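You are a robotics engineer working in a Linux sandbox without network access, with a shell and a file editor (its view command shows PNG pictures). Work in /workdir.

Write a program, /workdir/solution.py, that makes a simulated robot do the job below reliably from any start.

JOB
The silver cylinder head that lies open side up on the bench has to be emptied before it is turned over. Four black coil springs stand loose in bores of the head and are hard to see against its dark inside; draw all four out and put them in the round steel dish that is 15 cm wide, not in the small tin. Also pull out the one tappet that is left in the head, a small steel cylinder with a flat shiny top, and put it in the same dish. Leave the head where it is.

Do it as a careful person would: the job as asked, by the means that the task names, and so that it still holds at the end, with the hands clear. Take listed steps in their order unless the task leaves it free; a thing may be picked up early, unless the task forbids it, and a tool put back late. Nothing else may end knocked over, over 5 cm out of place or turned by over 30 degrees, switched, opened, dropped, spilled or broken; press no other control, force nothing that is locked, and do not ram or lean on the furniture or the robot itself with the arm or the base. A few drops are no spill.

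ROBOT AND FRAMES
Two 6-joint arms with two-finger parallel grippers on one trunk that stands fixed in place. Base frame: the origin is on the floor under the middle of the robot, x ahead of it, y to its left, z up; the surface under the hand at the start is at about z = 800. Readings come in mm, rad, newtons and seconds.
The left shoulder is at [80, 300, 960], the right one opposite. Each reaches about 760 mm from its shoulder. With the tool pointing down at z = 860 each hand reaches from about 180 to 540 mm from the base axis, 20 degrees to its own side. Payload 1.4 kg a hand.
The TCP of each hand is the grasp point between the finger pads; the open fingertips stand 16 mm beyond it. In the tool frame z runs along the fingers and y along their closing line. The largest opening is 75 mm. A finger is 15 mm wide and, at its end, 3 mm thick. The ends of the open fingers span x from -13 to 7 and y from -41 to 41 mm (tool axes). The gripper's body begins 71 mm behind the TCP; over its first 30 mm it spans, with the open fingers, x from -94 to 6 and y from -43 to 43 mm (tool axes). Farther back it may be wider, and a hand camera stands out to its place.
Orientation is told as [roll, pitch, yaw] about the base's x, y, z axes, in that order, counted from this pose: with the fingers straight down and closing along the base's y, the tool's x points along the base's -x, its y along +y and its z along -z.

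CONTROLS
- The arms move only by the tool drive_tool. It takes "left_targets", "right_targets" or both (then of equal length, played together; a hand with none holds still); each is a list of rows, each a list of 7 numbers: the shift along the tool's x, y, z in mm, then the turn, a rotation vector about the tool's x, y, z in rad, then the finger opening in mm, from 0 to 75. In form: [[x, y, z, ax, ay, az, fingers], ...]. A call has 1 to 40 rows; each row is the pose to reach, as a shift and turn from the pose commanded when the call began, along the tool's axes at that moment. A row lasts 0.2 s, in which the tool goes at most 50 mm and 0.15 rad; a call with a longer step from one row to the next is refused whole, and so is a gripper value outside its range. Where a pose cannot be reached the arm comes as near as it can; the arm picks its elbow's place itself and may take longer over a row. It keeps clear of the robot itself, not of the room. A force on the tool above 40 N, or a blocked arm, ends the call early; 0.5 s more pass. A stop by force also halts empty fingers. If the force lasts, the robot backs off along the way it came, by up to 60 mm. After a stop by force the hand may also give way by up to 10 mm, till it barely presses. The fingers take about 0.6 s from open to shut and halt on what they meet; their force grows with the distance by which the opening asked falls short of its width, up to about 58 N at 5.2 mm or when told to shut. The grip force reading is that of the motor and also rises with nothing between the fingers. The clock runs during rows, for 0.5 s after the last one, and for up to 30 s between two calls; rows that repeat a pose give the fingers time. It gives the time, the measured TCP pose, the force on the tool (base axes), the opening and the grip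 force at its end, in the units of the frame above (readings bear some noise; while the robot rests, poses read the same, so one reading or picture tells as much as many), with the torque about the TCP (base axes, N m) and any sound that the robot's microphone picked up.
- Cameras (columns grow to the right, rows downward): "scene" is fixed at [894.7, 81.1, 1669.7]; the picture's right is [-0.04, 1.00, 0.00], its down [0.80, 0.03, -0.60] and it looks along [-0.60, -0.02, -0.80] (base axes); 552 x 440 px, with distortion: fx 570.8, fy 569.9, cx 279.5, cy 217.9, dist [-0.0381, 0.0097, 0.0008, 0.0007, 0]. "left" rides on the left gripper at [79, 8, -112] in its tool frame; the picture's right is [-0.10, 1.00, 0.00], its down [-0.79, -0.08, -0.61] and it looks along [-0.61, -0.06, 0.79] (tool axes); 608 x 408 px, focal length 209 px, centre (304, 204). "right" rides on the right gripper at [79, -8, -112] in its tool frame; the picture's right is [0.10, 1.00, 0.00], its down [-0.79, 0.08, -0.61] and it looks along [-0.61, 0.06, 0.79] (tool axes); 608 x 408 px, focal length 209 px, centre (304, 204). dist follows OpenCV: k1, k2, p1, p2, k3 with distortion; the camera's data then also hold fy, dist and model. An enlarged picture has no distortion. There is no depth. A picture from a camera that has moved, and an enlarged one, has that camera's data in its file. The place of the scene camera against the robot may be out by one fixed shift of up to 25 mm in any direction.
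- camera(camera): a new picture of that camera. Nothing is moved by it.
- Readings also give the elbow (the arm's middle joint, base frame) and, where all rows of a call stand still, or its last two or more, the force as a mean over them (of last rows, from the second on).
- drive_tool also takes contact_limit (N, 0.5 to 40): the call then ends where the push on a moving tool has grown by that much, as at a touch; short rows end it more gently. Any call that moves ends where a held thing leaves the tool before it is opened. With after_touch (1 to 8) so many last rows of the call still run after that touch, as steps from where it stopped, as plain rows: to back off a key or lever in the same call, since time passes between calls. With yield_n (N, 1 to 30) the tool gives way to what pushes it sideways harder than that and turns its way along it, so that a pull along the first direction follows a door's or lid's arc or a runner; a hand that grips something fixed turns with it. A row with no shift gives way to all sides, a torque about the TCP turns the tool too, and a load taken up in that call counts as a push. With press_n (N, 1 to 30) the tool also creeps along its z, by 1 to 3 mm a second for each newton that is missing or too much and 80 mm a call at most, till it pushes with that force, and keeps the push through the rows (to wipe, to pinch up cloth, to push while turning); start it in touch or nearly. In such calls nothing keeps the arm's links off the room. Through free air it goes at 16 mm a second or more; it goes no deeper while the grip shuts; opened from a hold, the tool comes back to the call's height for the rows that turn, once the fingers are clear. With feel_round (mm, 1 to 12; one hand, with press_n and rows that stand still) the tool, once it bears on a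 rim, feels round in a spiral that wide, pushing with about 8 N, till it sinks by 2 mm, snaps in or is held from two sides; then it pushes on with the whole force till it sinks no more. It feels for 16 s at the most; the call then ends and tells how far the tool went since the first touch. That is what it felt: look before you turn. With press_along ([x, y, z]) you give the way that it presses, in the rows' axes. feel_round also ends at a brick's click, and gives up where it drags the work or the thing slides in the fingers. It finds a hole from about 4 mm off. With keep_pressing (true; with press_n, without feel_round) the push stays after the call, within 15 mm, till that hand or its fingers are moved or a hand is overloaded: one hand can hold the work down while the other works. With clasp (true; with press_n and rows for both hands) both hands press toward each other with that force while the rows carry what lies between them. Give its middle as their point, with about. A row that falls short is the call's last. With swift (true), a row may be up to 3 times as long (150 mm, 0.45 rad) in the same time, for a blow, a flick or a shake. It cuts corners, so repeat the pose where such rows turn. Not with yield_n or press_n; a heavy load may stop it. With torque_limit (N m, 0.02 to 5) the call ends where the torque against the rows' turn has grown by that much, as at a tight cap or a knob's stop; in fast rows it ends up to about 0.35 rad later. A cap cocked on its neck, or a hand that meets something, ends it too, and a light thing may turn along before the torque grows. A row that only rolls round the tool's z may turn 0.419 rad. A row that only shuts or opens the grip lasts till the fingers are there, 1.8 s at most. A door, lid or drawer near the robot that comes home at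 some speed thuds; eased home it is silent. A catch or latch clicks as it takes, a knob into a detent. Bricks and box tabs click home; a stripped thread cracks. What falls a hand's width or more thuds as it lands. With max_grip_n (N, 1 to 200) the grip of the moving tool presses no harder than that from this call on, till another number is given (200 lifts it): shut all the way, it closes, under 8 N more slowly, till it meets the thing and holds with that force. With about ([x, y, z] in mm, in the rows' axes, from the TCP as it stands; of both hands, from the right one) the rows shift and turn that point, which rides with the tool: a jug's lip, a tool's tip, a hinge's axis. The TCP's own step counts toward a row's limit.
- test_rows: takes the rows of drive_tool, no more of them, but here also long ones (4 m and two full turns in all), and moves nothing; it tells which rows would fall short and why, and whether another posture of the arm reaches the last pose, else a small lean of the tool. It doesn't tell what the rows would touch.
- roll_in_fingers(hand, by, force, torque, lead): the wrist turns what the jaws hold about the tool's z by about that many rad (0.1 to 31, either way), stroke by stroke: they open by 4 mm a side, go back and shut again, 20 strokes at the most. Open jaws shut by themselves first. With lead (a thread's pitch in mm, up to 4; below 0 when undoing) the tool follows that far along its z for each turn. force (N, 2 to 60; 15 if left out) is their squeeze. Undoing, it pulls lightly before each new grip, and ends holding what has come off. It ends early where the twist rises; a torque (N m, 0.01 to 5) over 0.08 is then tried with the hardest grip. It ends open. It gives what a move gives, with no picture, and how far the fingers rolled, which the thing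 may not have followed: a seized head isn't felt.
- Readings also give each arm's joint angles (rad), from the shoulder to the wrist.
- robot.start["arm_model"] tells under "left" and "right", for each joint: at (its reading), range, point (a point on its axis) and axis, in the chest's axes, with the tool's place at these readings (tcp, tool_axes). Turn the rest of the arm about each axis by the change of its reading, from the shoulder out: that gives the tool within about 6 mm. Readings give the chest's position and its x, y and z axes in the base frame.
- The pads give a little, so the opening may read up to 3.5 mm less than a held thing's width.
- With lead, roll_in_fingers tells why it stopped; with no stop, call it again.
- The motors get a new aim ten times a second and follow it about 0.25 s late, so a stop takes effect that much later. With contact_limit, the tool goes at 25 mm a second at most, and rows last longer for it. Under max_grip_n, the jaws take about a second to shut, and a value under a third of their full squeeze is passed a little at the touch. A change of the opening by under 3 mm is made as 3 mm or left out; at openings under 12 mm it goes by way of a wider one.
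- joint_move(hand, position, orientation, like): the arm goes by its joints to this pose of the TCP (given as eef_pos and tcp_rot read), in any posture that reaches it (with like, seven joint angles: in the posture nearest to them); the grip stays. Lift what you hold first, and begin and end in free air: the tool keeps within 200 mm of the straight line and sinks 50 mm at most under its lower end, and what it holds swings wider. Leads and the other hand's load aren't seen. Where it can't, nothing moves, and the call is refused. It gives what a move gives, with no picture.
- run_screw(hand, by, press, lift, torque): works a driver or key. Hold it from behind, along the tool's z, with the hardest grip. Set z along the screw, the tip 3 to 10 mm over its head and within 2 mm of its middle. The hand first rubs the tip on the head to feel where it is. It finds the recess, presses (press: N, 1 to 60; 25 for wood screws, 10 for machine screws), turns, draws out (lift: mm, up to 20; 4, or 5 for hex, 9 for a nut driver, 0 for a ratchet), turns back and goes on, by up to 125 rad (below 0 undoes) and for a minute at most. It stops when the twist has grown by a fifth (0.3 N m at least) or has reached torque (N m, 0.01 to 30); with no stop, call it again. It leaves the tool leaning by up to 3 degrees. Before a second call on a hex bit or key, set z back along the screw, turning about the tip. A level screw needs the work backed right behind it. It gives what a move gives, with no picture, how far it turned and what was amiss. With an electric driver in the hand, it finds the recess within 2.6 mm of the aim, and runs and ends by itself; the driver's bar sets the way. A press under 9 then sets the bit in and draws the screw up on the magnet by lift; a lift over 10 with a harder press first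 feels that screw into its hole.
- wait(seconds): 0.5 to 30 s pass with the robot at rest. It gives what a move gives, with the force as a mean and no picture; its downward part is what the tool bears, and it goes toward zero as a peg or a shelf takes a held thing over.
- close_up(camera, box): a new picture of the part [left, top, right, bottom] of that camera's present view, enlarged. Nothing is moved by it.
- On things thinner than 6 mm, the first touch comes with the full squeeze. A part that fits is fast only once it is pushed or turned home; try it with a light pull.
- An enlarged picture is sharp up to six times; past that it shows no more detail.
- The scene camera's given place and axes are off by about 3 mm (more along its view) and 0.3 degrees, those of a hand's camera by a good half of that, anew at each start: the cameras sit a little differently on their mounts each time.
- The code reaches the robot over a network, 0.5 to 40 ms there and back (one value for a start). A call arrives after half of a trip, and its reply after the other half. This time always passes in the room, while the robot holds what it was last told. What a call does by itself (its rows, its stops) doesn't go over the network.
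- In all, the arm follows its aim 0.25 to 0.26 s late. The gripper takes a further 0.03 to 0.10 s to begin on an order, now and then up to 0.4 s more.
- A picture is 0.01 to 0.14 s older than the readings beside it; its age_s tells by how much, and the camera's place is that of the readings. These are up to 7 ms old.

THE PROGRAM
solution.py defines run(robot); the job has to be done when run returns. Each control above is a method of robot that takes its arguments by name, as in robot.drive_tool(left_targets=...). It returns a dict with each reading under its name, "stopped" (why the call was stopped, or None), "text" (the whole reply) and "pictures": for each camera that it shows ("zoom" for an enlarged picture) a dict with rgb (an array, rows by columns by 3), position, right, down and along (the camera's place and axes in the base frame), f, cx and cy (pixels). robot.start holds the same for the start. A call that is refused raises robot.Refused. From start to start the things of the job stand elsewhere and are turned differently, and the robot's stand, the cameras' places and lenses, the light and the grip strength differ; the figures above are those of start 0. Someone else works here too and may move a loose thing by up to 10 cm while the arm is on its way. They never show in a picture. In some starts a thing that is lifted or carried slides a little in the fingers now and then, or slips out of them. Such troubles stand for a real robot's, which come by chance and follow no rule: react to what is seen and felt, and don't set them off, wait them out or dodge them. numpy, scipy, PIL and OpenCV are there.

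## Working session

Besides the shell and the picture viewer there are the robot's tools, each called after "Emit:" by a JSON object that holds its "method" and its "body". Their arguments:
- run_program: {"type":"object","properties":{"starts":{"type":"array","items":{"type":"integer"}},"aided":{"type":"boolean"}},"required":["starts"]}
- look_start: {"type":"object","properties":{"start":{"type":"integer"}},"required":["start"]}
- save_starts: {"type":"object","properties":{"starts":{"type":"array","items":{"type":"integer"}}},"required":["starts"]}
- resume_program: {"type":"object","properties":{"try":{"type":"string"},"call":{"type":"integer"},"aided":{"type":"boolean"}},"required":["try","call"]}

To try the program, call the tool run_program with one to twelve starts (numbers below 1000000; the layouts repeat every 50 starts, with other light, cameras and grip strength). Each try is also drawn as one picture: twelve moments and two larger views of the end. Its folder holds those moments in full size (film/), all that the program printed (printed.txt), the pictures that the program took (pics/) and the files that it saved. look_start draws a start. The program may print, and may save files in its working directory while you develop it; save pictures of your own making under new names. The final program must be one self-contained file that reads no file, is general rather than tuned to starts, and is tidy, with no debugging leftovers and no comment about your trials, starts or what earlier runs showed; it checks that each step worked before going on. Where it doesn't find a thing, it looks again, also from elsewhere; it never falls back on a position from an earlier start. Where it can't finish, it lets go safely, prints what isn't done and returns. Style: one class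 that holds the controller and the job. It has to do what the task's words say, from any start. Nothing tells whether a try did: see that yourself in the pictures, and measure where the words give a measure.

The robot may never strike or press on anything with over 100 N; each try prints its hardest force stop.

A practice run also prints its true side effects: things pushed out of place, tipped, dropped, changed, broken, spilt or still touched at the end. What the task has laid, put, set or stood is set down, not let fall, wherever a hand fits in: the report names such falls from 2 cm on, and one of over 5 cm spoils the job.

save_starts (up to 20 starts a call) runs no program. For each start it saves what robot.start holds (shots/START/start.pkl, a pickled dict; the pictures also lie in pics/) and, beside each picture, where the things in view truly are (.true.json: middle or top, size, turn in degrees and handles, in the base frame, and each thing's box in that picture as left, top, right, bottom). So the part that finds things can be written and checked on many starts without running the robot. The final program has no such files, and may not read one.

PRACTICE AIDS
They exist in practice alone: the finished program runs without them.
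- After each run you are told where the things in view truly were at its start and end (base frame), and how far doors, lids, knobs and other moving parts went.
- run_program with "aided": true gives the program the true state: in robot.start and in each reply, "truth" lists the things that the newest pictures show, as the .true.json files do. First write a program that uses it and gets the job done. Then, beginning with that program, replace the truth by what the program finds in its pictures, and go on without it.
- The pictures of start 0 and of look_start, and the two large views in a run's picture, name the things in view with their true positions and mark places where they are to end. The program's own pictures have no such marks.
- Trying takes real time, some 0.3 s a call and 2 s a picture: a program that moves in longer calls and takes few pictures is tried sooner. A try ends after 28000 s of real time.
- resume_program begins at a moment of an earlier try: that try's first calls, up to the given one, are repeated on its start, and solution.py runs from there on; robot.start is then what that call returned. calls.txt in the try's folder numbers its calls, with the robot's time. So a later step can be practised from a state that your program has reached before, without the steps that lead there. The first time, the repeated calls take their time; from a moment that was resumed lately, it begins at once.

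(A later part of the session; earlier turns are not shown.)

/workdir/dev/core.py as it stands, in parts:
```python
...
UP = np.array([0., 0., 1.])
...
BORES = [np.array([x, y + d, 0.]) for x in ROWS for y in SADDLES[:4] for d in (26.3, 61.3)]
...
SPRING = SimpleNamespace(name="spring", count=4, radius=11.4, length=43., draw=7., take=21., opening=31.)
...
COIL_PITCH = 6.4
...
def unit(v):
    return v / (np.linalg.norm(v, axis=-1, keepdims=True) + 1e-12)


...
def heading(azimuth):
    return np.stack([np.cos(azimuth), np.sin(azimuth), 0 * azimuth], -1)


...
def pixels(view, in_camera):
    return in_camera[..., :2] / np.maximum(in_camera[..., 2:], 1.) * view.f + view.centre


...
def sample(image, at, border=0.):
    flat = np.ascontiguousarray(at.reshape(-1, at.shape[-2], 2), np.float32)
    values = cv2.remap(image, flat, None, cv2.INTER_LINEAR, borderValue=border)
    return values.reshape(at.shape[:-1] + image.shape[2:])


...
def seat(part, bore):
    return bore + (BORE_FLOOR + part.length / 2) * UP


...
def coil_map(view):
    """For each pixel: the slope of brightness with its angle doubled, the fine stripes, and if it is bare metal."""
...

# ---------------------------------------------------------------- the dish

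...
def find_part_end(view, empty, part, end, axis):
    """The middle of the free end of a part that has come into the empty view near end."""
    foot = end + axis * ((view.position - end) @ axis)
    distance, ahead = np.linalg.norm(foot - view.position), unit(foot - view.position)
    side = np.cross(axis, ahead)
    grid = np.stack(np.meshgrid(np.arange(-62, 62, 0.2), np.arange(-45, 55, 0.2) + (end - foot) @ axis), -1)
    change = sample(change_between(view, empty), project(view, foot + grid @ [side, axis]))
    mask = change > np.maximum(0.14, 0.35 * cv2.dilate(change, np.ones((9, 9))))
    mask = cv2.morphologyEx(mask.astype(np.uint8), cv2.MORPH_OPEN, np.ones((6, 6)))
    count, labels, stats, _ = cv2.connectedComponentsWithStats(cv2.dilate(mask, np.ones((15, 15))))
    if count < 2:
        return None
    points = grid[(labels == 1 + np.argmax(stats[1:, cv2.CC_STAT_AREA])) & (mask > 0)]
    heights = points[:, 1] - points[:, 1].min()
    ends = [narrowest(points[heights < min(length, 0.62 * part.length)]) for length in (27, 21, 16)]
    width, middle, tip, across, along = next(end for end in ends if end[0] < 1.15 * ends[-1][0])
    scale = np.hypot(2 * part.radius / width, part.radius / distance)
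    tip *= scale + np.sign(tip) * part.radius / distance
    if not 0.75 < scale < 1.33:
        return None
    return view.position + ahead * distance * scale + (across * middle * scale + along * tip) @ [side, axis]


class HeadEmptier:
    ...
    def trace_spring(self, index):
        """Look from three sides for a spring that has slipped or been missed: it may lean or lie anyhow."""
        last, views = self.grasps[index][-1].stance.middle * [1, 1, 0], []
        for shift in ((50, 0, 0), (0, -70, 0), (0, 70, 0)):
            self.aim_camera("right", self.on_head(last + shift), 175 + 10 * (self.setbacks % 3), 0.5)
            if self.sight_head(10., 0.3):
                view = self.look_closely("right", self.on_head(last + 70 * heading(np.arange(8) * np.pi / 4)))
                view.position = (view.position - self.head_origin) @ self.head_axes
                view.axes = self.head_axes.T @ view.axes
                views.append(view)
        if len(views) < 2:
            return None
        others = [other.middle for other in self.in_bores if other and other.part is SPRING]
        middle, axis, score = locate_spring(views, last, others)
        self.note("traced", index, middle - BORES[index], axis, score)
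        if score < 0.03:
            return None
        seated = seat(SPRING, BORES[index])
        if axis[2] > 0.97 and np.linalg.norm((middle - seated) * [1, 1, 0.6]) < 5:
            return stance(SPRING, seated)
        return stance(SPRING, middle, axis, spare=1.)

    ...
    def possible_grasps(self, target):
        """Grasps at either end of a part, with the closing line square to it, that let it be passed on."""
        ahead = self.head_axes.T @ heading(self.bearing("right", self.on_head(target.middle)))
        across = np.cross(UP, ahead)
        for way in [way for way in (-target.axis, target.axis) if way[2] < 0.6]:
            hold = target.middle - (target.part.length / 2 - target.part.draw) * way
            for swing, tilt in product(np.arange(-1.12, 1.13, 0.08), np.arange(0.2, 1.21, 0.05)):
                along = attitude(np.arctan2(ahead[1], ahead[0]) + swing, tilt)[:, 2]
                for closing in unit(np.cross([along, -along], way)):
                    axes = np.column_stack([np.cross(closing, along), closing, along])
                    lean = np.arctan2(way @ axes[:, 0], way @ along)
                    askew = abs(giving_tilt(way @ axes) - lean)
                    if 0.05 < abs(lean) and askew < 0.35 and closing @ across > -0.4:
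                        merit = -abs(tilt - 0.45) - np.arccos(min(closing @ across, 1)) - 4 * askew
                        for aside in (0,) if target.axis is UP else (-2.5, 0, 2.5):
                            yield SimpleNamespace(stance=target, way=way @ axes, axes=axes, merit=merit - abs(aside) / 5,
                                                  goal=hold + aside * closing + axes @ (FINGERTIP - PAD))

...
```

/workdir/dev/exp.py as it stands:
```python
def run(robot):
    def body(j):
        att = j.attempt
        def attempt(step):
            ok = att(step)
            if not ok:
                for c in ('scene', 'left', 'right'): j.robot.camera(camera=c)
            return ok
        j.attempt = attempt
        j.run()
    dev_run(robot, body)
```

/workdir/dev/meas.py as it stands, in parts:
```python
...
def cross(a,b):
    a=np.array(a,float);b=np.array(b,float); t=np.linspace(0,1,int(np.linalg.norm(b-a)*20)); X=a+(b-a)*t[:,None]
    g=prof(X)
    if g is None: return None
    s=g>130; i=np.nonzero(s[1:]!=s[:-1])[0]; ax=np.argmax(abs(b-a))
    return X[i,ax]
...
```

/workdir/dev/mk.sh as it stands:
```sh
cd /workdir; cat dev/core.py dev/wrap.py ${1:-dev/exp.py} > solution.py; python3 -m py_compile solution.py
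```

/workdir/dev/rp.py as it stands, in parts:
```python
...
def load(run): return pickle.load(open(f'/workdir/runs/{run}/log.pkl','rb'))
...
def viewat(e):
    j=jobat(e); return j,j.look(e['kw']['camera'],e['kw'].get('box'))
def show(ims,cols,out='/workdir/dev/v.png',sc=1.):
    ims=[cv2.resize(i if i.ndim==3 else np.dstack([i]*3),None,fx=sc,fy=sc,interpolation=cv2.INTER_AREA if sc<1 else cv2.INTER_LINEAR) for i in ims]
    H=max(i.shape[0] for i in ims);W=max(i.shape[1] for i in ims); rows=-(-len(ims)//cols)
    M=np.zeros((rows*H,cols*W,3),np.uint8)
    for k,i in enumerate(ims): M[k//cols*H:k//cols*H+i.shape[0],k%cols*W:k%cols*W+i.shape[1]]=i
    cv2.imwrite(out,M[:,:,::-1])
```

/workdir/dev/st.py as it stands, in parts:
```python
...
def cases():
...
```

```bash
cd /workdir && for s in 212 213 214 215; do echo == $s; grep -E "traced|TRUTH| grasp | grip |missed| take |TROUBLE" runs/031_start$s/notes.txt | sed -E 's/ t=[0-9.]+//; s/TROUBLE the left hand could.*/NOTAKE/; s/TROUBLE the fingers.*/NOHOLD/; s/ +/ /g; s/\(\[[-0-9, ]+, -14\], 0\),? ?//g' | uniq -f1 -c | cut -c6-150 | head -64; done
```

```text
== 212
 1 25 grasp 6 2.25 0.35 [-0.48 0.88 0. ] [0. 0. 1.] 0.35
 1 40 grip 22.80 [-0.9 -0.2 0.28]
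 1 43 TROUBLE test drop
 1 60 traced 6 [11.8 5.2 0.6] [-0.01 0.02 1. ] 0.16
 1 60 TRUTH [([11, 5, 0], 0)]
 1 60 grasp 6 2.36 0.45 [-0.47 0.88 -0.02] [-0.01 0.02 1. ] 0.45
 1 75 grip 22.80 [-0.8 -0.7 -2.3]
 1 94 take 21.90 21.60
 1 121 grasp 5 1.98 0.30 [-0.55 0.83 0. ] [0. 0. 1.] 0.30
 1 136 grip 22.50 [1.07 0.15 0.78]
 1 139 TROUBLE test drop
 1 159 traced 5 [ 0.1 7.1 -9.9] [0.06 0.7 0.72] 0.12
 1 159 TRUTH [([-1, 8, -8], 41)]
 1 159 grasp 5 -5.57 0.85 [-1. 0.04 0.04] [0.06 0.7 0.72] 1.62
 1 176 grip 21.60 [-1.3 -0.1 3.2]
 3 194 NOTAKE
 1 255 traced 5 [ 0.6 6.7 -8.4] [-0.03 0.65 0.76] 0.12
 1 255 TRUTH [([-2, 8, -7], 40)]
 1 255 grasp 5 -1.33 0.65 [-1. -0.02 -0.02] [-0.03 0.65 0.76] 1.36
 1 270 grip 21.60 [-0.08 0.3 1.36]
 1 290 take 21.60 21.60
 1 316 grasp 4 2.40 0.45 [-0.36 0.93 0. ] [0. 0. 1.] 0.45
 1 331 grip 23.10 [0.11 0.19 0.9 ]
 1 334 TROUBLE test drop
 1 355 traced 4 [ 3.8 16.8 -11. ] [-0.29 0.96 0.01] 0.08
 1 355 TRUTH [([1, 17, -10], 90)]
 1 355 grasp 4 -0.46 0.25 [-0.94 -0.28 -0.21] [-0.29 0.96 0.01] 1.70
 1 371 grip 21.60 [0.62 0.43 0.77]
 3 389 NOTAKE
 1 450 traced 4 [ 9.3 18.6 -12.2] [-0.34 0.94 0. ] 0.08
 1 450 TRUTH [([6, 19, -10], 90)]
 1 450 grasp 4 -0.72 0.20 [0.93 0.33 0.18] [-0.34 0.94 0. ] 1.66
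 1 465 grip 21.60 [-0.35 0.15 0.49]
 3 482 NOTAKE
 1 542 traced 4 [ 13.8 18.7 -11.3] [-0.34 0.94 0. ] 0.10
 1 542 TRUTH [([11, 19, -10], 90)]
 1 542 grasp 4 -0.80 0.35 [-0.88 -0.32 -0.34] [-0.34 0.94 0. ] 1.64
 1 557 grip 23.10 [-0.19 -0.63 0.07]
 3 575 NOTAKE
 1 635 traced 4 [ 24. 16. -16.6] [-0.38 0.92 0.07] 0.14
 1 635 TRUTH [([19, 16, -11], 80)]
 1 635 grasp 4 -1.97 0.20 [-0.92 -0.37 -0.15] [-0.38 0.92 0.07] 1.37
 1 650 missed 31.20
 1 651 NOHOLD
 1 665 grasp 3 2.24 0.45 [-0.4 0.92 0. ] [0. 0. 1.] 0.45
 1 680 grip 23.10 [-0.72 0.12 -1.78]
 1 683 TROUBLE test drop
 1 700 traced 3 [ 9.2 2.8 -14.3] [0.86 0.19 0.47] 0.09
 1 700 TRUTH [([7, 2, -12], 62), ([20, 66, -11], 86)]
 1 700 grasp 3 -6.75 0.30 [-0.17 0.98 -0.1 ] [0.86 0.19 0.47] 1.37
 1 715 missed 31.80
 1 716 NOHOLD
== 213
 1 25 grasp 6 2.27 0.50 [-0.36 0.93 0. ] [0. 0. 1.] 0.50
 1 40 grip 23.10 [-0.62 -0.22 -0.79]
 1 43 TROUBLE test drop
 1 60 traced 6 [ 24.8 28.1 -12.3] [-0.43 -0.88 0.21] 0.14
 1 60 TRUTH [([26, 32, -14], 103)]
 1 60 grasp 6 -7.88 0.75 [-0.75 0.22 -0.62] [-0.43 -0.88 0.21] -0.94
 1 76 missed 32.00
 1 77 NOHOLD
 1 96 traced 6 [ 28.9 33.2 -12.4] [0.44 0.88 0.16] 0.12
 1 96 TRUTH [([28, 34, -12], 84)]
 1 101 grasp 5 1.90 0.50 [-0.7 0.71 0. ] [0. 0. 1.] 0.50
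 1 116 grip 21.40 [ 0.17 0.2 -0.09]
 1 119 TROUBLE test drop
 1 138 traced 5 [-19.1 8.7 1.1] [-0.44 0.04 0.9 ] 0.05
 1 138 TRUTH [([-21, 8, -1], 20), ([28, 87, -15], 97)]
 1 138 grasp 5 1.82 0.80 [-0.25 0.95 -0.16] [-0.44 0.04 0.9 ] 0.36
 1 154 grip 22.80 [ 0.22 -0.11 0.45]
 1 170 take 23.10 22.80
 1 206 traced 6 [ 29.7 33. -14.6] [-0.5 -0.86 0.12] 0.14
 1 206 TRUTH [([28, 34, -15], 97)]
 1 211 grasp 4 2.40 0.45 [-0.32 0.95 0. ] [0. 0. 1.] 0.45
 1 226 grip 22.80 [1.15 0.66 1.17]
 1 229 TROUBLE test drop
 1 250 traced 4 [-19.9 11.4 -0.7] [-0.42 0.17 0.89] 0.07
 1 250 TRUTH [([-21, 12, -2], 22), ([28, 122, -15], 97)]
 1 250 grasp 4 1.56 0.85 [ 0.06 0.98 -0.16] [-0.42 0.17 0.89] 0.40
 1 266 grip 21.40 [ 0.87 0.54 -0.18]
 1 285 take 21.40 21.40
 1 321 traced 6 [ 28.9 33. -14.1] [-0.48 -0.87 0.1 ] 0.14
 1 321 TRUTH [([28, 34, -15], 97)]
 1 331 grasp 3 2.18 0.45 [-0.37 0.93 0. ] [0. 0. 1.] 0.45
 1 346 grip 23.10 [0.61 0.48 1.03]
 1 349 TROUBLE test drop
 1 369 traced 3 [ -3.7 -20.7 -11.9] [0.81 0.58 0.06] 0.10
 1 369 TRUTH [([-6, -22, -10], 90), ([28, 174, -15], 97)]
 1 369 grasp 3 -0.17 0.30 [-0.56 0.81 -0.19] [0.81 0.58 0.06] 1.74
 1 384 grip 22.40 [ 0.46 -0.38 0.81]
 3 401 NOTAKE
 1 462 traced 3 [ -0.3 -22.9 -10.8] [0.81 0.58 0.04] 0.13
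 1 462 TRUTH [([-3, -24, -10], 90), ([28, 174, -15], 97)]
 1 462 grasp 3 -1.24 0.50 [-0.57 0.81 -0.11] [0.81 0.58 0.04] -1.13
 1 477 grip 21.80 [4.5 1.1 0.2]
 3 494 NOTAKE
 1 554 traced 3 [ 2.6 -26.8 -11.8] [0.8 0.59 0.04] 0.15
 1 554 TRUTH [([0, -28, -10], 90), ([28, 174, -15], 97)]
 1 554 grasp 3 -0.74 0.40 [-0.55 0.76 -0.34] [0.8 0.59 0.04] 1.73
 1 569 grip 23.10 [1.23 0.79 1.63]
 3 586 NOTAKE
 1 646 traced 3 [ 3.7 -28.1 -12.7] [0.79 0.61 0.07] 0.16
 1 646 TRUTH [([1, -30, -10], 90), ([28, 174, -15], 97)]
 1 646 grasp 3 -1.95 0.40 [-0.56 0.76 -0.33] [0.79 0.61 0.07] 1.72
 1 661 grip 22.80 [-0.34 0.07 1. ]
 3 678 NOTAKE
 1 739 traced 6 [ 28.7 33.3 -13.4] [-0.5 -0.86 0.13] 0.15
 1 739 TRUTH [([1, -171, -10], 90), ([28, 34, -15], 97)]
 1 739 grasp 6 -9.25 0.95 [-0.62 0.25 -0.74] [-0.5 -0.86 0.13] -0.86
 1 755 missed 32.30
 1 756 NOHOLD
== 214
 1 25 grasp 6 2.25 0.60 [-0.35 0.94 0. ] [0. 0. 1.] 0.60
 1 41 grip 23.00 [ 0.16 -0.58 0.15]
 1 44 TROUBLE test drop
 1 61 traced 6 [ 13.9 -1.7 -14.3] [ 0.8 -0.3 0.52] 0.11
 1 61 TRUTH [([7, -2, -11], 64)]
 1 61 grasp 6 -8.10 0.65 [0.08 0.91 0.4 ] [ 0.8 -0.3 0.52] 1.49
 1 78 missed 0.00
 1 79 NOHOLD
 1 99 traced 6 [ 12.3 -2.3 -14. ] [ 0.74 -0.27 0.62] 0.09
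 1 99 TRUTH [([7, -2, -11], 62)]
 1 99 grasp 6 -8.09 0.75 [-0.09 0.87 0.48] [ 0.74 -0.27 0.62] 1.36
 1 116 missed 31.80
 1 117 NOHOLD
 1 136 traced 6 [ 10.7 -1.9 -12.5] [ 0.81 -0.26 0.53] 0.12
 1 136 TRUTH [([7, -2, -11], 65)]
 1 136 grasp 6 -8.44 0.95 [-0.23 0.69 0.69] [ 0.81 -0.26 0.53] 1.40
 1 152 missed 31.60
 1 153 NOHOLD
 1 172 traced 6 [ 9.5 -1.6 -12. ] [ 0.86 -0.26 0.44] 0.12
 1 172 TRUTH [([8, -2, -11], 67)]
 1 172 grasp 6 -8.36 0.80 [-0.07 0.8 0.6 ] [ 0.86 -0.26 0.44] 1.49
 1 188 missed 31.50
 1 189 NOHOLD
 1 198 grasp 5 1.78 0.75 [ 0.06 1. -0. ] [0. 0. 1.] 0.75
 1 213 grip 21.60 [-0.08 -0.66 -1.08]
 1 216 TROUBLE test drop
 1 235 traced 5 [-14.3 -10.2 -1.7] [-0.63 -0.03 0.78] 0.03
 1 235 TRUTH [([-22, -9, -1], 16), ([6, 56, -11], 81)]
 1 240 grasp 5 1.78 0.75 [ 0.06 1. -0. ] [0. 0. 1.] 0.75
 1 256 missed 0.00
 1 257 NOHOLD
 1 276 traced 5 [-12.6 -7.6 -5.4] [-0.62 -0.06 0.78] 0.04
 1 276 TRUTH [([-21, -7, -1], 24), ([6, 56, -11], 81)]
 1 276 grasp 5 1.69 1.00 [-0.09 1. 0. ] [-0.62 -0.06 0.78] 0.32
 1 286 TROUBLE the cylinder head is not where it was
 1 305 traced 5 [-19.6 -8.3 4. ] [-0.55 -0.14 0.82] 0.07
 1 305 TRUTH [([-21, -7, -1], 24), ([6, 56, -11], 81)]
 1 305 grasp 5 1.94 0.90 [-0.25 0.97 -0. ] [-0.55 -0.14 0.82] 0.30
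 1 320 grip 22.50 [ 0.33 1.36 -1. ]
 1 339 take 21.70 21.30
 1 366 grasp 4 2.28 0.55 [-0.19 0.98 0. ] [0. 0. 1.] 0.55
 1 381 grip 21.70 [-0.63 -0.02 0.89]
 1 384 TROUBLE test drop
 1 403 traced 4 [-15.5 -7.3 -1. ] [-0.52 -0.17 0.84] 0.02
 1 403 TRUTH [([-22, -8, -1], 19), ([6, 91, -11], 81)]
 1 408 grasp 4 2.30 0.55 [-0.2 0.98 0. ] [0. 0. 1.] 0.55
 1 423 missed 0.00
 1 424 NOHOLD
 1 443 traced 4 [-14.4 -6.8 -3.9] [-0.59 -0.19 0.79] 0.02
 1 443 TRUTH [([-21, -8, -1], 25), ([6, 91, -11], 81)]
 1 448 grasp 4 2.15 0.70 [-0.19 0.98 0. ] [0. 0. 1.] 0.70
 1 463 missed 0.00
 1 464 NOHOLD
 1 483 traced 4 [-13.7 -7.6 2.1] [-0.69 -0.19 0.7 ] 0.04
 1 483 TRUTH [([-21, -8, -1], 25), ([6, 91, -11], 81)]
 1 483 grasp 4 2.24 0.45 [-0.33 0.94 -0.07] [-0.69 -0.19 0.7 ] -0.35
 1 499 grip 23.00 [-1.7 2.6 -1.5]
 1 567 take 22.90 22.80
 1 599 grasp 3 2.21 0.50 [-0.02 1. 0. ] [0. 0. 1.] 0.50
 1 615 grip 21.50 [-0.71 0.2 0.27]
 1 618 TROUBLE test drop
 1 637 traced 3 [ 9.5 -2.5 -13.2] [ 0.85 -0.36 0.39] 0.17
 1 637 TRUTH [([7, -3, -11], 73), ([6, 143, -11], 81)]
 1 637 grasp 3 0.89 0.55 [0.26 0.92 0.29] [ 0.85 -0.36 0.39] 1.62
== 215
 1 25 grasp 6 2.25 0.60 [-0.34 0.94 0. ] [0. 0. 1.] 0.60
 1 40 grip 23.00 [-0.2 -0.1 -3.4]
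 1 43 TROUBLE test drop
 1 60 traced 6 [ 5.4 -3.6 -7. ] [ 0.3 -0.43 0.85] 0.12
 1 60 TRUTH [([2, -4, -5], 33)]
 1 60 grasp 6 0.48 0.65 [0.55 0.81 0.22] [ 0.3 -0.43 0.85] 1.13
 1 75 grip 23.00 [-0.28 -0.21 -1.22]
 1 94 take 23.20 23.00
 1 120 grasp 5 1.84 0.55 [ 0.05 1. -0. ] [0. 0. 1.] 0.55
 1 136 grip 21.50 [ 0.31 -0.4 -0.83]
 1 139 TROUBLE test drop
 1 158 traced 5 [ -9.3 7.5 -10.1] [-0.71 0.1 0.7 ] 0.09
 1 158 TRUTH [([-9, 3, -11], 48)]
 1 158 grasp 5 -0.93 0.45 [0.43 0.85 0.31] [-0.71 0.1 0.7 ] -0.43
 1 173 grip 21.50 [-0.7 -3. 2.4]
 1 190 take 21.80 21.50
 1 216 grasp 4 2.35 0.50 [-0.21 0.98 0. ] [0. 0. 1.] 0.50
 1 231 grip 22.50 [-0.57 0.42 0.62]
 1 234 TROUBLE test drop
 1 253 traced 4 [ 25.4 5.7 -13.1] [-0.45 0.65 0.61] 0.12
 1 253 TRUTH [([27, 3, -18], 51)]
 1 253 grasp 4 -1.91 0.55 [-0.85 -0.1 -0.52] [-0.45 0.65 0.61] 0.73
 1 268 grip 21.20 [0.89 0.94 1.43]
 1 285 take 21.50 21.20
 1 317 grasp 3 2.21 0.50 [-0.02 1. 0. ] [0. 0. 1.] 0.50
 1 332 grip 21.50 [-0.41 -0.08 -1.93]
 1 335 TROUBLE test drop
 1 354 traced 3 [-0.9 -1.7 -9.4] [-0.09 -0.02 1. ] 0.13
 1 354 TRUTH []
 1 354 grasp 3 2.21 0.50 [-0.03 1. 0. ] [0. 0. 1.] 0.50
 1 369 grip 21.50 [-0.1 0.6 -2.4]
 1 385 take 21.80 21.50
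 1 411 grasp 7 1.51 0.70 [-0.87 0.5 0. ] [0. 0. 1.] 0.70
 1 426 grip 26.50 [-0.47 0.57 -0.19]
 1 446 take 26.50 26.50
```

```bash
cd /workdir/dev && sed -n '/^371 /,/^410 /p' ../runs/031_start212/notes.txt | grep -E "offer|TEXT|TROUBLE" | cut -c1-110; sed -n '/^477 /,/^495 /p' ../runs/031_start213/notes.txt | grep -E "offer|TEXT|TROUBLE" | cut -c1-110; python3 - <<'EOF'
from rp import *
ims=[]
for run,a,b in (('031_start212',176,194),('031_start212',371,389),('031_start213',384,401),('031_start213',477,494)):
    L=load(run); S=[e for e in L if a<e['n']<=b and e['call']=='close_up']
    ims+=[e['pics']['zoom']['rgb'] for e in S[1:4]]
show(ims,3,sc=.7)
EOF
```

```text
381 t=641.1 offer False False
384 t=643.4 offer False False
387 t=645.2 offer False False
389 t=648.4 TROUBLE the left hand could not take the spring over
398 t=681.0 offer False False
401 t=683.3 offer False False
404 t=685.2 offer False False
406 t=688.4 TROUBLE the left hand could not take the spring over
415 t=721.0 offer False False
419 t=724.3 offer False False
422 t=726.1 offer False False
424 t=729.3 TROUBLE the left hand could not take the spring over
474 t=822.7 offer False False
477 t=824.9 offer False False
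480 t=826.8 offer False False
482 t=829.9 TROUBLE the left hand could not take the spring over
491 t=862.5 offer False False
494 t=864.7 offer False False
497 t=866.5 offer False False
499 t=869.7 TROUBLE the left hand could not take the spring over
508 t=902.2 offer False False
511 t=904.5 offer False False
514 t=906.3 offer False False
516 t=909.5 TROUBLE the left hand could not take the spring over
567 t=1011.6 offer False False
570 t=1013.9 offer False False
573 t=1015.7 offer False False
575 t=1018.9 TROUBLE the left hand could not take the spring over
584 t=1051.4 offer False False
587 t=1053.7 offer False False
590 t=1055.5 offer False False
592 t=1058.6 TROUBLE the left hand could not take the spring over
601 t=1091.2 offer False False
604 t=1093.5 offer False False
607 t=1095.3 offer False False
609 t=1098.5 TROUBLE the left hand could not take the spring over
651 t=1177.0 TROUBLE the fingers did not get hold of a spring
683 t=1222.0 TROUBLE test drop
716 t=1262.4 TROUBLE the fingers did not get hold of a spring
486 t=769.1 offer False False
489 t=771.4 offer False False
492 t=773.3 offer False False
494 t=776.5 TROUBLE the left hand could not take the spring over
503 t=808.9 offer False False
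506 t=811.2 offer False False
509 t=813.1 offer False False
511 t=816.3 TROUBLE the left hand could not take the spring over
520 t=848.8 offer False False
523 t=851.1 offer False False
526 t=853.0 offer False False
528 t=856.1 TROUBLE the left hand could not take the spring over
578 t=946.6 offer False False
581 t=948.9 offer False False
584 t=950.8 offer False False
586 t=953.9 TROUBLE the left hand could not take the spring over
595 t=986.5 offer False False
598 t=988.8 offer False False
601 t=990.7 offer False False
603 t=993.9 TROUBLE the left hand could not take the spring over
612 t=1026.5 offer False False
615 t=1029.0 offer False False
618 t=1030.9 offer False False
620 t=1034.1 TROUBLE the left hand could not take the spring over
670 t=1127.6 offer False False
673 t=1130.0 offer False False
676 t=1131.8 offer False False
678 t=1135.1 TROUBLE the left hand could not take the spring over
687 t=1167.8 offer False False
690 t=1170.1 offer False False
693 t=1172.0 offer False False
695 t=1175.2 TROUBLE the left hand could not take the spring over
704 t=1207.9 offer False False
707 t=1210.2 offer False False
710 t=1212.1 offer False False
712 t=1215.3 TROUBLE the left hand could not take the spring over
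756 t=1293.5 TROUBLE the fingers did not get hold of a spring
```

View /workdir/dev/v.png

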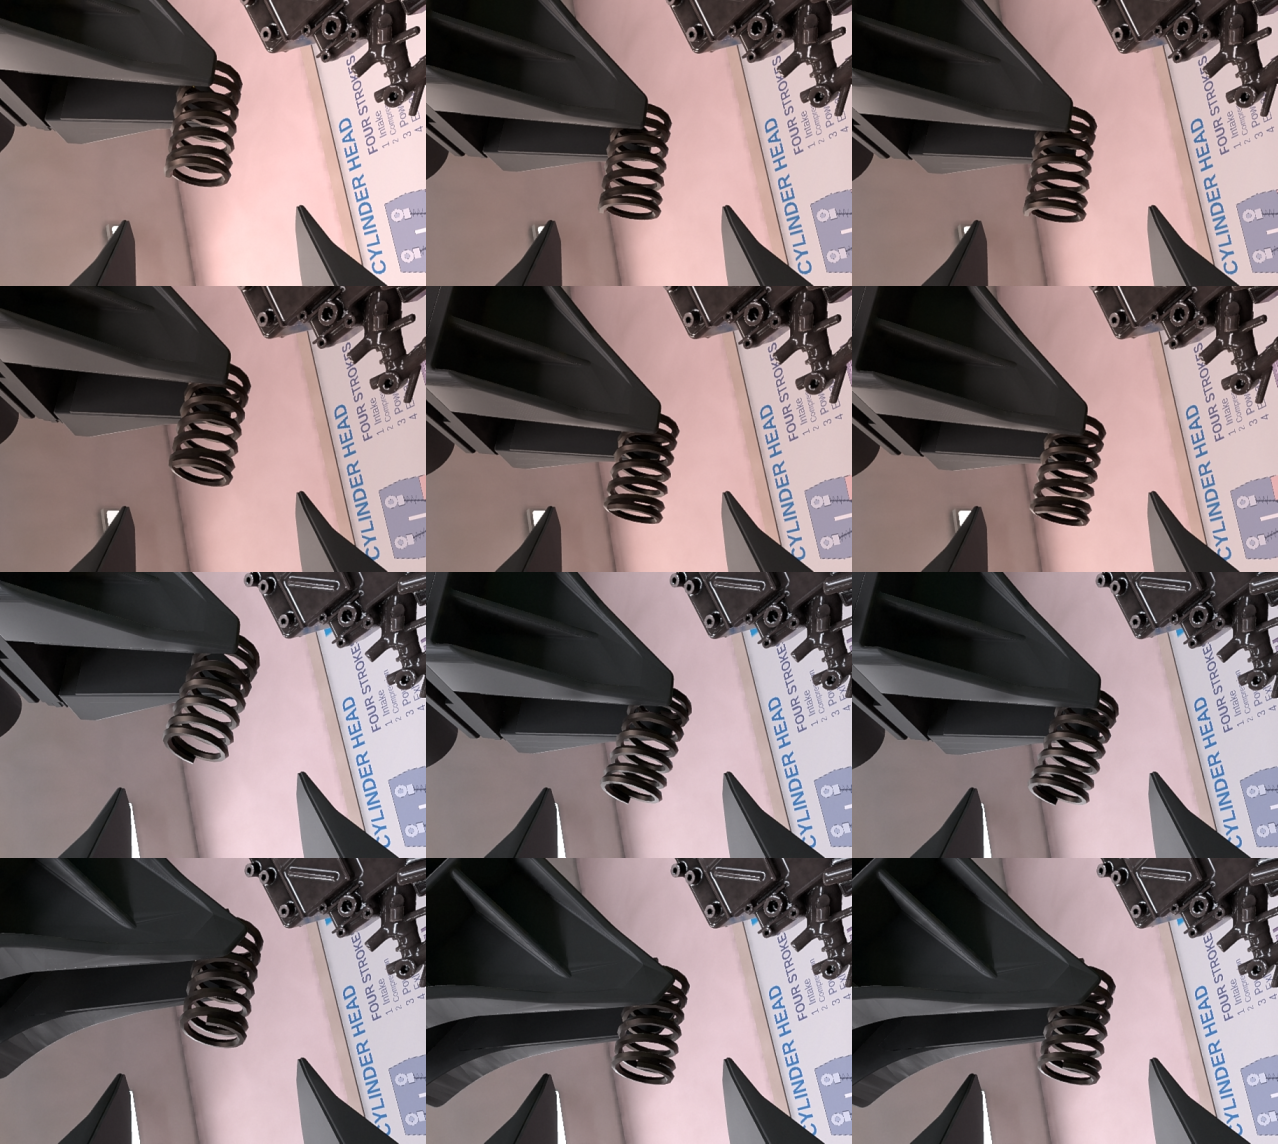

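```bash
cd /workdir/dev && python3 - <<'EOF'
s=open('core.py').read()
a='''    heights = points[:, 1] - points[:, 1].min()
'''
assert a in s
s=s.replace(a,'''    corner = points[np.argmin(points @ [0.7, 1])]
    points = points[points[:, 0] < corner[0] + 2 * part.radius + 14]
'''+a)
s=s.replace('''"""The middle of the free end of a part that has come into the empty view near end."""''','''"""The middle of the free end of a part that has come into the empty view near end, held from the left."""''')
open('core.py','w').write(s)
EOF
cat > st10.py <<'EOF'
from st import *
import re,ast
C=[g for g in cases() if 'new' not in g]
for f in sorted(glob.glob('/workdir/runs/03[1-9]_*')):
    L=load(f.split('/')[-1]); N=open(f+'/notes.txt').read().split('\n'); seen=[]
    for k,l in enumerate(N):
        if ' traced ' in l:
            n=int(l.split()[0]); idx=int(l.split()[3]); T=ast.literal_eval(N[k+1].split('TRUTH ')[1])
            est=np.array(re.findall(r'-?\d+\.?\d*',l.split('[')[1]),float)
            if not T: continue
            T=sorted(T,key=lambda t:np.linalg.norm(t[0]-est)); c=np.array(T[0][0])+BORES[idx]
            if np.linalg.norm(T[0][0]-est)>25 or any(np.linalg.norm(c-x)<3 for x in seen): continue
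            seen.append(c); V=[]
            for e in [e for e in L if e['n']<=n and e['call']=='close_up'][-3:]:
                j,v=viewat(e); v.position,v.axes=(v.position-j.head_origin)@j.head_axes,j.head_axes.T@v.axes; V.append(v)
            C.append(dict(run=f[-3:],index=idx,views=V,true=(c,T[0][1]),others=[seat(SPRING,BORES[k]) for k in range(3,idx)],new=1))
pickle.dump(C,open('strays.pkl','wb')); print(len(C))
EOF
python3 st10.py
cat > st11.py <<'EOF'
from st import *
import sys
P=dict(hid=.12,lip=.04,sg=2.5,met=.45,al=.75,w=2,x=-35,n=4000)
for a in sys.argv[1:]:
    k,v=a.split('='); P[k]=float(v)
def coil_scores(view, coils, middles, axes):
    height, angle = np.reshape(np.meshgrid(np.linspace(-20, 20, 21), np.linspace(-1.3, 1.3, 9)), (2, -1))
    side = unit(np.cross(axes, view.position - middles))
    frames = (np.stack([np.cross(side, axes), side, axes, middles - view.position], 1) @ view.axes).astype(np.float32)
    wires = [np.column_stack([10.5 * heading(angle + step)[:, :2], height + step, np.ones_like(angle)]).astype(np.float32)@frames for step in (0, 0.05)]
    at, onward = (pixels(view, wire) for wire in wires)
    over=np.cross([P['x'],0,0]-view.position,[0,1,0])@view.axes
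    hidden=wires[0]@over<0
    seen = sample(coils, at)
    slope, wire = seen[..., 0] + 1j * seen[..., 1], unit(onward - at) @ [1, -1j]
    wave = np.exp(1j * (2 * np.pi * height / COIL_PITCH - angle))
    return (-((slope * wire ** 2).real + P['al'] * np.abs(slope) + np.where(hidden,P['hid'],P['met']) * seen[..., 3]).mean(1)
            + P['w'] * np.abs((seen[..., 2] * wave).mean(1)))
def locate_spring(views, near, others):
    random, maps = np.random.default_rng(0), [coil_map(view) for view in views]; n=int(P['n'])
    centre, spread = np.r_[near[:2], -10.], np.array([18., 16., 8.])
    guesses = np.hstack([centre + random.normal(size=(n, 3)) * spread, random.normal(size=(n, 3))])
    for scatter, keep in ((3.5, 300), (2.5, 150), (1.5, 60), (1, 30), (0.5, 10), (0, 1)):
        middles, axes = guesses[:, :3], unit(guesses[:, 3:] * np.sign(guesses[:, 5:]))
        score = np.mean([coil_scores(*pair, middles, axes) for pair in zip(views, maps)], 0)
        doubt = 0.01 * (((middles - centre) / spread) ** 2).sum(1)
        doubt += sum(0.03 * np.maximum(24 - np.linalg.norm((middles - other)[:, :2], axis=1), 0) for other in others)
        off_lip = cdist(middles - 8.5*unit(axes*[1,1,0]) + 11.3*UP, BORES).min(1)
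        doubt -= P['lip']*np.exp(-0.5*(off_lip/P['sg'])**2)
        best = np.argsort(doubt - score)[:keep]
        children = np.repeat(np.hstack([middles, axes])[best], 1500 // keep, 0)
        guesses = children + random.normal(size=children.shape) * scatter * np.repeat([1, 0.05], 3)
    return middles[best[0]], axes[best[0]], score[best[0]]
R=[];NEG=[]
for g in cases():
    b=BORES[g['index']]; c,t=g['true']; t=min(t,180-t); near=b if np.linalg.norm((c-b)[:2])<38 else c+[5,-5,0]
    m,a,s=locate_spring(g['views'],near,g['others']); e=m-c; dt=np.degrees(np.arccos(a[2]))-t
    R.append((np.linalg.norm(e),abs(dt),s))
    if R[-1][0]>5 or abs(dt)>13 or s<.05: print('  ',g['run'],g['index'],c-b,t,'err',e,'dt %d s %.2f'%(dt,s))
    if g['index']==3 and 'new' not in g and len(NEG)<4: NEG.append(locate_spring(g['views'],BORES[2],g['others']+[c])[2])
R=np.array(R); np.set_printoptions(precision=2); print(sys.argv[1:],'mean',R.mean(0),'neg',np.array(NEG))
EOF
(python3 st11.py > o1.txt & python3 st11.py hid=.45 > o2.txt; wait; python3 st11.py hid=0.05 lip=.06 sg=3 > o3.txt & python3 st11.py lip=0 > o4.txt; wait); cat o1.txt o2.txt o3.txt o4.txt
```

```text
55
   181 6 [-20.    5.2  -3. ] 60 err [ 6.3  0.8 -6.3] dt 4 s 0.13
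   208 6 [-21.   -7.8  -1. ] 20 err [13.5  3.7 -8.3] dt 18 s 0.00
   210 3 [-13.   -3.8   0. ] 0 err [ 4.2  0.5 -4.6] dt 4 s 0.07
   211 5 [  0.  -12.3   0. ] 0 err [6.8 1.8 3. ] dt 30 s 0.04
   213 5 [-21.   8.  -1.] 20 err [ 2.2 -1.3 -1.7] dt 2 s 0.05
   213 3 [ -6. -22. -10.] 90 err [ 3.6  1.2 -3.8] dt -3 s 0.10
   214 5 [-22.  -9.  -1.] 16 err [ 4.3 -0.2 -2. ] dt 0 s 0.04
   214 4 [-22.  -8.  -1.] 19 err [ 14.2   3.5 -10.3] dt 23 s -0.04
   215 4 [ 27.   3. -18.] 51 err [-2.9  3.9  6.6] dt 1 s 0.12
   215 3 [ -2.  -3. -14.] 0 err [-0.   1.3  6.5] dt 5 s 0.13
[] mean [3.17 3.92 0.1 ] neg [0.02 0.02 0.02 0.  ]
   181 6 [-20.    5.2  -3. ] 60 err [ 6.1  0.7 -6. ] dt 4 s 0.13
   204 5 [-22.    6.7  -1. ] 16 err [ 2.6 -0.7 -1.1] dt 0 s 0.01
   208 6 [-21.   -7.8  -1. ] 20 err [ 7.7  1.6 -0.6] dt 18 s 0.04
   211 5 [  0.  -12.3   0. ] 0 err [ 1.2  1.4 -9. ] dt 4 s 0.03
   213 3 [  0. -28. -10.] 90 err [ 4.6  2.4 -2.6] dt -4 s 0.15
   214 5 [-22.  -9.  -1.] 16 err [10.4  0.2 -0.4] dt 25 s 0.01
   214 4 [-22.  -8.  -1.] 19 err [5.5 0.6 0.7] dt 14 s 0.02
   215 4 [ 27.   3. -18.] 51 err [-1.1  3.   4.3] dt 0 s 0.12
   215 3 [ -2.  -3. -14.] 0 err [-0.   1.2  6.3] dt 5 s 0.13
['hid=.45'] mean [2.84 3.91 0.1 ] neg [0.   0.02 0.   0.01]
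   208 6 [-21.   -7.8  -1. ] 20 err [14.1  4.  -9.2] dt 19 s -0.01
   210 3 [-13.   -3.8   0. ] 0 err [  5.6   1.2 -11.1] dt 32 s 0.03
   211 5 [  0.  -12.3   0. ] 0 err [  1.6   1.9 -11. ] dt 5 s 0.01
   212 4 [ 11.  19. -10.] 90 err [ 4.1  0.  -3. ] dt 0 s 0.11
   214 5 [-22.  -9.  -1.] 16 err [ 4.1 -0.3 -0.9] dt 1 s 0.05
   214 4 [-22.  -8.  -1.] 19 err [ 12.8   3.2 -10. ] dt 19 s -0.03
   215 6 [ 2. -4. -5.] 33 err [ 5.6  0.2 -5.4] dt 4 s 0.09
   215 4 [ 27.   3. -18.] 51 err [-0.7  3.4  3.9] dt 1 s 0.12
   215 3 [ -2.  -3. -14.] 0 err [0.9 1.3 5.3] dt 5 s 0.13
['hid=0.05', 'lip=.06', 'sg=3'] mean [3.22 3.94 0.1 ] neg [-0.03 -0.01  0.04  0.01]
   181 6 [-20.    5.2  -3. ] 60 err [ 5.3  0.5 -5. ] dt 3 s 0.13
   205 6 [ -9.   -1.8 -11. ] 54 err [ 5.4  1.5 -3.1] dt 1 s 0.07
   207 3 [ -9.   -0.8 -12. ] 39 err [-2.9  2.6  3.4] dt -4 s 0.10
   208 6 [-21.   -7.8  -1. ] 20 err [6.1 0.9 1.2] dt 18 s 0.03
   209 5 [  8.   -1.3 -11. ] 59 err [ 4.3 -1.3 -3.5] dt -7 s 0.07
   210 6 [ -9.    5.2 -11. ] 78 err [ 6.4 -1.1 -3. ] dt 5 s 0.09
   211 3 [  7.    2.2 -11. ] 49 err [-0.2 -1.4 -5.3] dt 5 s 0.09
   213 5 [-21.   8.  -1.] 20 err [ 2.2 -1.4 -0.9] dt 0 s 0.05
   213 3 [  0. -28. -10.] 90 err [ 5.   2.5 -3.4] dt -5 s 0.15
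   214 5 [-22.  -9.  -1.] 16 err [ 3.9 -0.3 -0.3] dt 2 s 0.04
   214 4 [-22.  -8.  -1.] 19 err [5.7 0.5 1.2] dt 12 s 0.02
   215 4 [ 27.   3. -18.] 51 err [-2.4  2.8  5.5] dt 0 s 0.12
['lip=0'] mean [3.36 3.44 0.11] neg [0.01 0.01 0.   0.03]
```

```bash
cd /workdir/dev && python3 - <<'EOF'
s=open('st11.py').read()
s=s.replace("P=dict(hid=.12,","P=dict(far=13,zc=-10,zs=8,bl=1.5,hid=.45,")
s=s.replace('''    height, angle = np.reshape(np.meshgrid(np.linspace(-20, 20, 21), np.linspace(-1.3, 1.3, 9)), (2, -1))
''','''    height, angle = np.reshape(np.meshgrid(np.linspace(-20, 20, 21), np.linspace(-3, 3, 19)), (2, -1))
    k=(np.abs(angle)<1.4)|(height>P['far']); height,angle=height[k],angle[k]
    axes=axes*np.sign((axes*(view.position-middles)).sum(1))[:,None]
''').replace("np.r_[near[:2], -10.], np.array([18., 16., 8.])","np.r_[near[:2], P['zc']], np.array([18., 16., P['zs']])")
open('st11.py','w').write(s)
EOF
(python3 st11.py > o1.txt & python3 st11.py far=7 > o2.txt; wait; python3 st11.py far=13 hid=.25 zc=-7 lip=.035 > o3.txt & python3 st11.py far=13 al=.65 zc=-7 lip=.035 > o4.txt; wait); cat o1.txt o2.txt o3.txt o4.txt
```

```text
   181 6 [-20.    5.2  -3. ] 60 err [ 4.6  0.2 -4.6] dt 3 s 0.10
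   182 6 [  7.    3.2 -12. ] 51 err [ 0.6 -0.6 -0.5] dt -1 s 0.05
   204 6 [ -7.    8.2 -11. ] 56 err [ 2.  -0.6  0. ] dt 0 s 0.04
   204 5 [-22.    6.7  -1. ] 16 err [3.3 1.1 1.7] dt 9 s 0.03
   205 6 [ -9.   -1.8 -11. ] 54 err [ 1.5 -0.2 -0.1] dt 0 s 0.03
   206 5 [  7.    2.7 -12. ] 50 err [0.5 0.2 1.2] dt -7 s 0.04
   208 6 [-21.   -7.8  -1. ] 20 err [13.6  4.1 -9.8] dt 19 s -0.02
   208 5 [  7.    1.7 -11. ] 50 err [ 0.8 -0.8 -0.5] dt -3 s 0.04
   209 5 [  8.   -1.3 -11. ] 59 err [ 0.7 -2.  -0.3] dt -8 s 0.03
   210 6 [ -9.    5.2 -11. ] 78 err [ 2.4 -0.8 -0. ] dt 4 s 0.02
   212 4 [  1.  17. -10.] 90 err [ 2.8  0.  -1.6] dt -3 s 0.04
   212 4 [ 19.  16. -11.] 80 err [ 4.5 -0.5 -3.3] dt 5 s 0.11
   213 5 [-21.   8.  -1.] 20 err [2.3 0.1 0.9] dt 5 s 0.04
   214 5 [-22.  -9.  -1.] 16 err [ 7.4 -1.   0.3] dt 21 s 0.03
   214 4 [-22.  -8.  -1.] 19 err [ 6.3  0.7 -0.3] dt 16 s 0.02
   215 4 [ 27.   3. -18.] 51 err [-1.7  2.8  4.9] dt 1 s 0.10
[] mean [2.83 4.17 0.07] neg [ 0.01 -0.01  0.02 -0.  ]
   181 6 [-20.    5.2  -3. ] 60 err [ 5.9  0.  -5.6] dt 3 s 0.07
   182 6 [  7.    3.2 -12. ] 51 err [ 0.3 -0.5  0.4] dt -5 s 0.04
   183 6 [  8.    0.2 -10. ] 52 err [ 0.6 -0.6 -0.8] dt -6 s 0.03
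   201 6 [ -7.    6.2 -11. ] 35 err [2.5 0.2 0.3] dt 0 s 0.04
   204 6 [ -7.    8.2 -11. ] 56 err [ 1.8 -1.   0.4] dt 0 s 0.02
   204 5 [-22.    6.7  -1. ] 16 err [2.9 1.2 1.9] dt 10 s 0.03
   205 6 [ -9.   -1.8 -11. ] 54 err [ 2.9  0.6 -0.3] dt -1 s 0.04
   205 5 [  9.   -1.3 -11. ] 68 err [-0.2  0.5 -0.8] dt -9 s 0.05
   206 5 [  7.    2.7 -12. ] 50 err [1.7 0.1 0.6] dt -7 s 0.03
   208 6 [-21.   -7.8  -1. ] 20 err [13.   3.5 -7.8] dt 19 s -0.00
   208 5 [  7.    1.7 -11. ] 50 err [ 1.8 -1.  -0.5] dt -9 s 0.04
   209 5 [  8.   -1.3 -11. ] 59 err [ 0.3 -2.1 -0.1] dt -9 s 0.03
   209 3 [ -5.   -7.8 -12. ] 59 err [ 1.2 -0.1  0.2] dt 2 s 0.04
   210 6 [ -9.    5.2 -11. ] 78 err [ 2.6 -1.4  0.3] dt 4 s -0.01
   211 5 [  0.  -12.3   0. ] 0 err [8.4 2.1 0.6] dt 30 s 0.03
   211 3 [  7.    2.2 -11. ] 49 err [ 1.6 -0.4  0.2] dt 3 s 0.04
   212 5 [-1.  8. -8.] 41 err [ 2.4 -0.9 -3.6] dt 5 s 0.03
   212 4 [  1.  17. -10.] 90 err [ 5.  -0.6 -3.5] dt -1 s 0.03
   212 4 [  6.  19. -10.] 90 err [ 3.4 -0.8 -2.2] dt 0 s 0.04
   213 6 [ 28.  34. -12.] 84 err [-0.4 -2.9 -0.4] dt -1 s 0.05
   213 5 [-21.   8.  -1.] 20 err [2.7 0.2 0.3] dt 7 s 0.04
   213 3 [ -6. -22. -10.] 90 err [ 8.3  5.5 -3. ] dt -12 s 0.02
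   214 5 [-22.  -9.  -1.] 16 err [ 5.2 -0.2 -0.3] dt 11 s 0.03
   214 4 [-22.  -8.  -1.] 19 err [6.5 1.2 0.2] dt 14 s 0.02
   215 6 [ 2. -4. -5.] 33 err [ 4.8  0.8 -4.1] dt 0 s 0.06
   215 4 [ 27.   3. -18.] 51 err [-1.9  3.4  5.2] dt 1 s 0.07
['far=7'] mean [3.14 5.12 0.05] neg [ 0.   -0.03  0.01 -0.  ]
   181 6 [-20.    5.2  -3. ] 60 err [ 5.1  0.  -4.5] dt 4 s 0.11
   204 6 [ -7.    8.2 -11. ] 56 err [ 2.5 -1.9 -0.6] dt 0 s 0.04
   204 5 [-22.    6.7  -1. ] 16 err [3.4 1.4 1.1] dt 9 s 0.04
   205 6 [ -9.   -1.8 -11. ] 54 err [ 1.2 -0.4  0.1] dt 1 s 0.03
   206 5 [  7.    2.7 -12. ] 50 err [ 1.6 -0.1  0.6] dt -7 s 0.04
   208 6 [-21.   -7.8  -1. ] 20 err [6.6 1.  0.6] dt 19 s 0.04
   208 5 [  7.    1.7 -11. ] 50 err [ 0.8 -0.7 -0.6] dt -3 s 0.04
   209 5 [  8.   -1.3 -11. ] 59 err [ 0.5 -1.9 -0.3] dt -9 s 0.03
   210 6 [ -9.    5.2 -11. ] 78 err [ 2.5 -0.6 -0.4] dt 6 s 0.04
   212 4 [  1.  17. -10.] 90 err [ 2.6 -0.5 -0.5] dt 0 s 0.04
   212 4 [  6.  19. -10.] 90 err [-0.1 -0.8  1.3] dt 0 s 0.04
   214 5 [-22.  -9.  -1.] 16 err [4.3 0.  0.4] dt 7 s 0.04
   214 4 [-22.  -8.  -1.] 19 err [ 6.6  0.9 -0.2] dt 13 s 0.02
   215 6 [ 2. -4. -5.] 33 err [ 4.1  0.9 -2.9] dt 0 s 0.08
   215 4 [ 27.   3. -18.] 51 err [-3.8  3.   7.2] dt 1 s 0.08
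   215 3 [ -2.  -3. -14.] 0 err [0.4 1.3 5. ] dt 4 s 0.11
['far=13', 'hid=.25', 'zc=-7', 'lip=.035'] mean [2.54 3.84 0.07] neg [-0.   -0.   -0.04 -0.01]
   181 6 [-20.    5.2  -3. ] 60 err [ 5.   0.2 -4.6] dt 4 s 0.15
   208 6 [-21.   -7.8  -1. ] 20 err [7.1 1.4 0. ] dt 18 s 0.08
   214 5 [-22.  -9.  -1.] 16 err [ 7.4 -1.4 -0.3] dt 23 s 0.07
   214 4 [-22.  -8.  -1.] 19 err [9.6 1.2 2.6] dt 24 s 0.07
   215 4 [ 27.   3. -18.] 51 err [-1.3  2.2  4.4] dt 0 s 0.14
['far=13', 'al=.65', 'zc=-7', 'lip=.035'] mean [2.64 4.37 0.12] neg [0.04 0.04 0.03 0.03]
```

```bash
cd /workdir/dev && python3 - <<'EOF'
s=open('core.py').read()
def rep(a,b,n=1):
    global s
    assert s.count(a)==n,(a,s.count(a))
    s=s.replace(a,b)
a=s.index("def coil_scores("); b=s.index("# ---------------------------------------------------------------- the dish")
s=s[:a]+'''def coil_scores(view, coils, middles, axes):
    """How well the picture shows wire on the near side and near end of springs with these middles and axes."""
    height, angle = np.array([(height, angle) for height in range(-20, 21, 2) for angle in np.linspace(-3, 3, 19)
                              if abs(angle) < 1.4 or height > 13]).T
    sight = view.position - middles
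    axes = axes * np.sign((axes * sight).sum(1, keepdims=True))
    side = unit(np.cross(axes, sight))
    frames = (np.stack([np.cross(side, axes), side, axes, -sight], 1) @ view.axes).astype(np.float32)
    wires = (np.column_stack([10.5 * heading(angle + step)[:, :2], height + step, np.ones_like(angle)])
             for step in (0, 0.05))
    at, onward = (pixels(view, wire.astype(np.float32) @ frames) for wire in wires)
    seen = sample(coils, at)
    slope, wire = seen[..., 0] + 1j * seen[..., 1], unit(onward - at) @ [1, -1j]
    wave = np.exp(1j * (2 * np.pi * height / COIL_PITCH - angle))
    return (2 * np.abs((seen[..., 2] * wave).mean(1))
            - ((slope * wire ** 2).real + 0.65 * np.abs(slope) + 0.45 * seen[..., 3]).mean(1))


def locate_spring(views, near, others):
    """Middle, axis and score of a spring that lies anyhow near a place, most likely leaning on a bore's lip."""
    random, maps = np.random.default_rng(0), [coil_map(view) for view in views]
    centre, spread = near - 7 * UP, np.array([18., 16., 8.])
    guesses = np.hstack([centre + random.normal(size=(5000, 3)) * spread, random.normal(size=(5000, 3))])
    for scatter, keep in ((3.5, 300), (2.5, 150), (1.5, 60), (1, 30), (0.5, 10), (0, 1)):
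        middles, axes = guesses[:, :3], unit(guesses[:, 3:] * np.sign(guesses[:, 5:]))
        score = np.mean([coil_scores(*pair, middles, axes) for pair in zip(views, maps)], 0)
        off_lip = cdist(middles - 8.5 * unit(axes * [1, 1, 0]) + SPRING.radius * UP, BORES).min(1)
        doubt = 0.01 * (((middles - centre) / spread) ** 2).sum(1) - 0.035 * np.exp(-(off_lip / 3.5) ** 2)
        doubt += sum(0.03 * np.maximum(24 - np.linalg.norm((middles - other)[:, :2], axis=1), 0) for other in others)
        best = np.argsort(doubt - score)[:keep]
        children = np.repeat(np.hstack([middles, axes])[best], 1500 // keep, 0)
        guesses = children + random.normal(size=children.shape) * scatter * np.repeat([1, 0.05], 3)
    return middles[best[0]], axes[best[0]], score[best[0]]


'''+s[b:]
rep("if score < 0.03:","if score < 0.045:")
rep("askew < 0.35 and","askew < 0.5 and")
rep("merit = -abs(tilt - 0.45) -","merit = -2 * abs(tilt - 0.45) + tilt -") if 0 else None
open('core.py','w').write(s)
EOF
cd .. && bash dev/mk.sh dev/exp_drop4.py; cat > dev/dn.sh <<'EOF'
for f in /workdir/runs/$1_*; do echo == $f; grep -E "traced|TRUTH| grasp |missed| take |TROUBLE" $f/notes.txt | grep -vE "\[0. 0. 1.\]" | sed -E 's/ t=[0-9.]+//; s/TROUBLE the left hand could.*/NOTAKE/; s/TROUBLE the fingers.*/NOHOLD/;s/TROUBLE test drop/DROP/; s/ +/ /g; s/\(\[[-0-9, ]+, -14\], 0\),? ?//g; s/(grasp [0-9] [-0-9.]+ [0-9.]+) .*\]/\1/' | uniq -f1 -c | sed -E 's/^ +1 //' | tr '\n' ';' | sed 's/DROP;/DROP\n/g' | cut -c1-900; echo; done
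EOF
```

```text
(no output)
```

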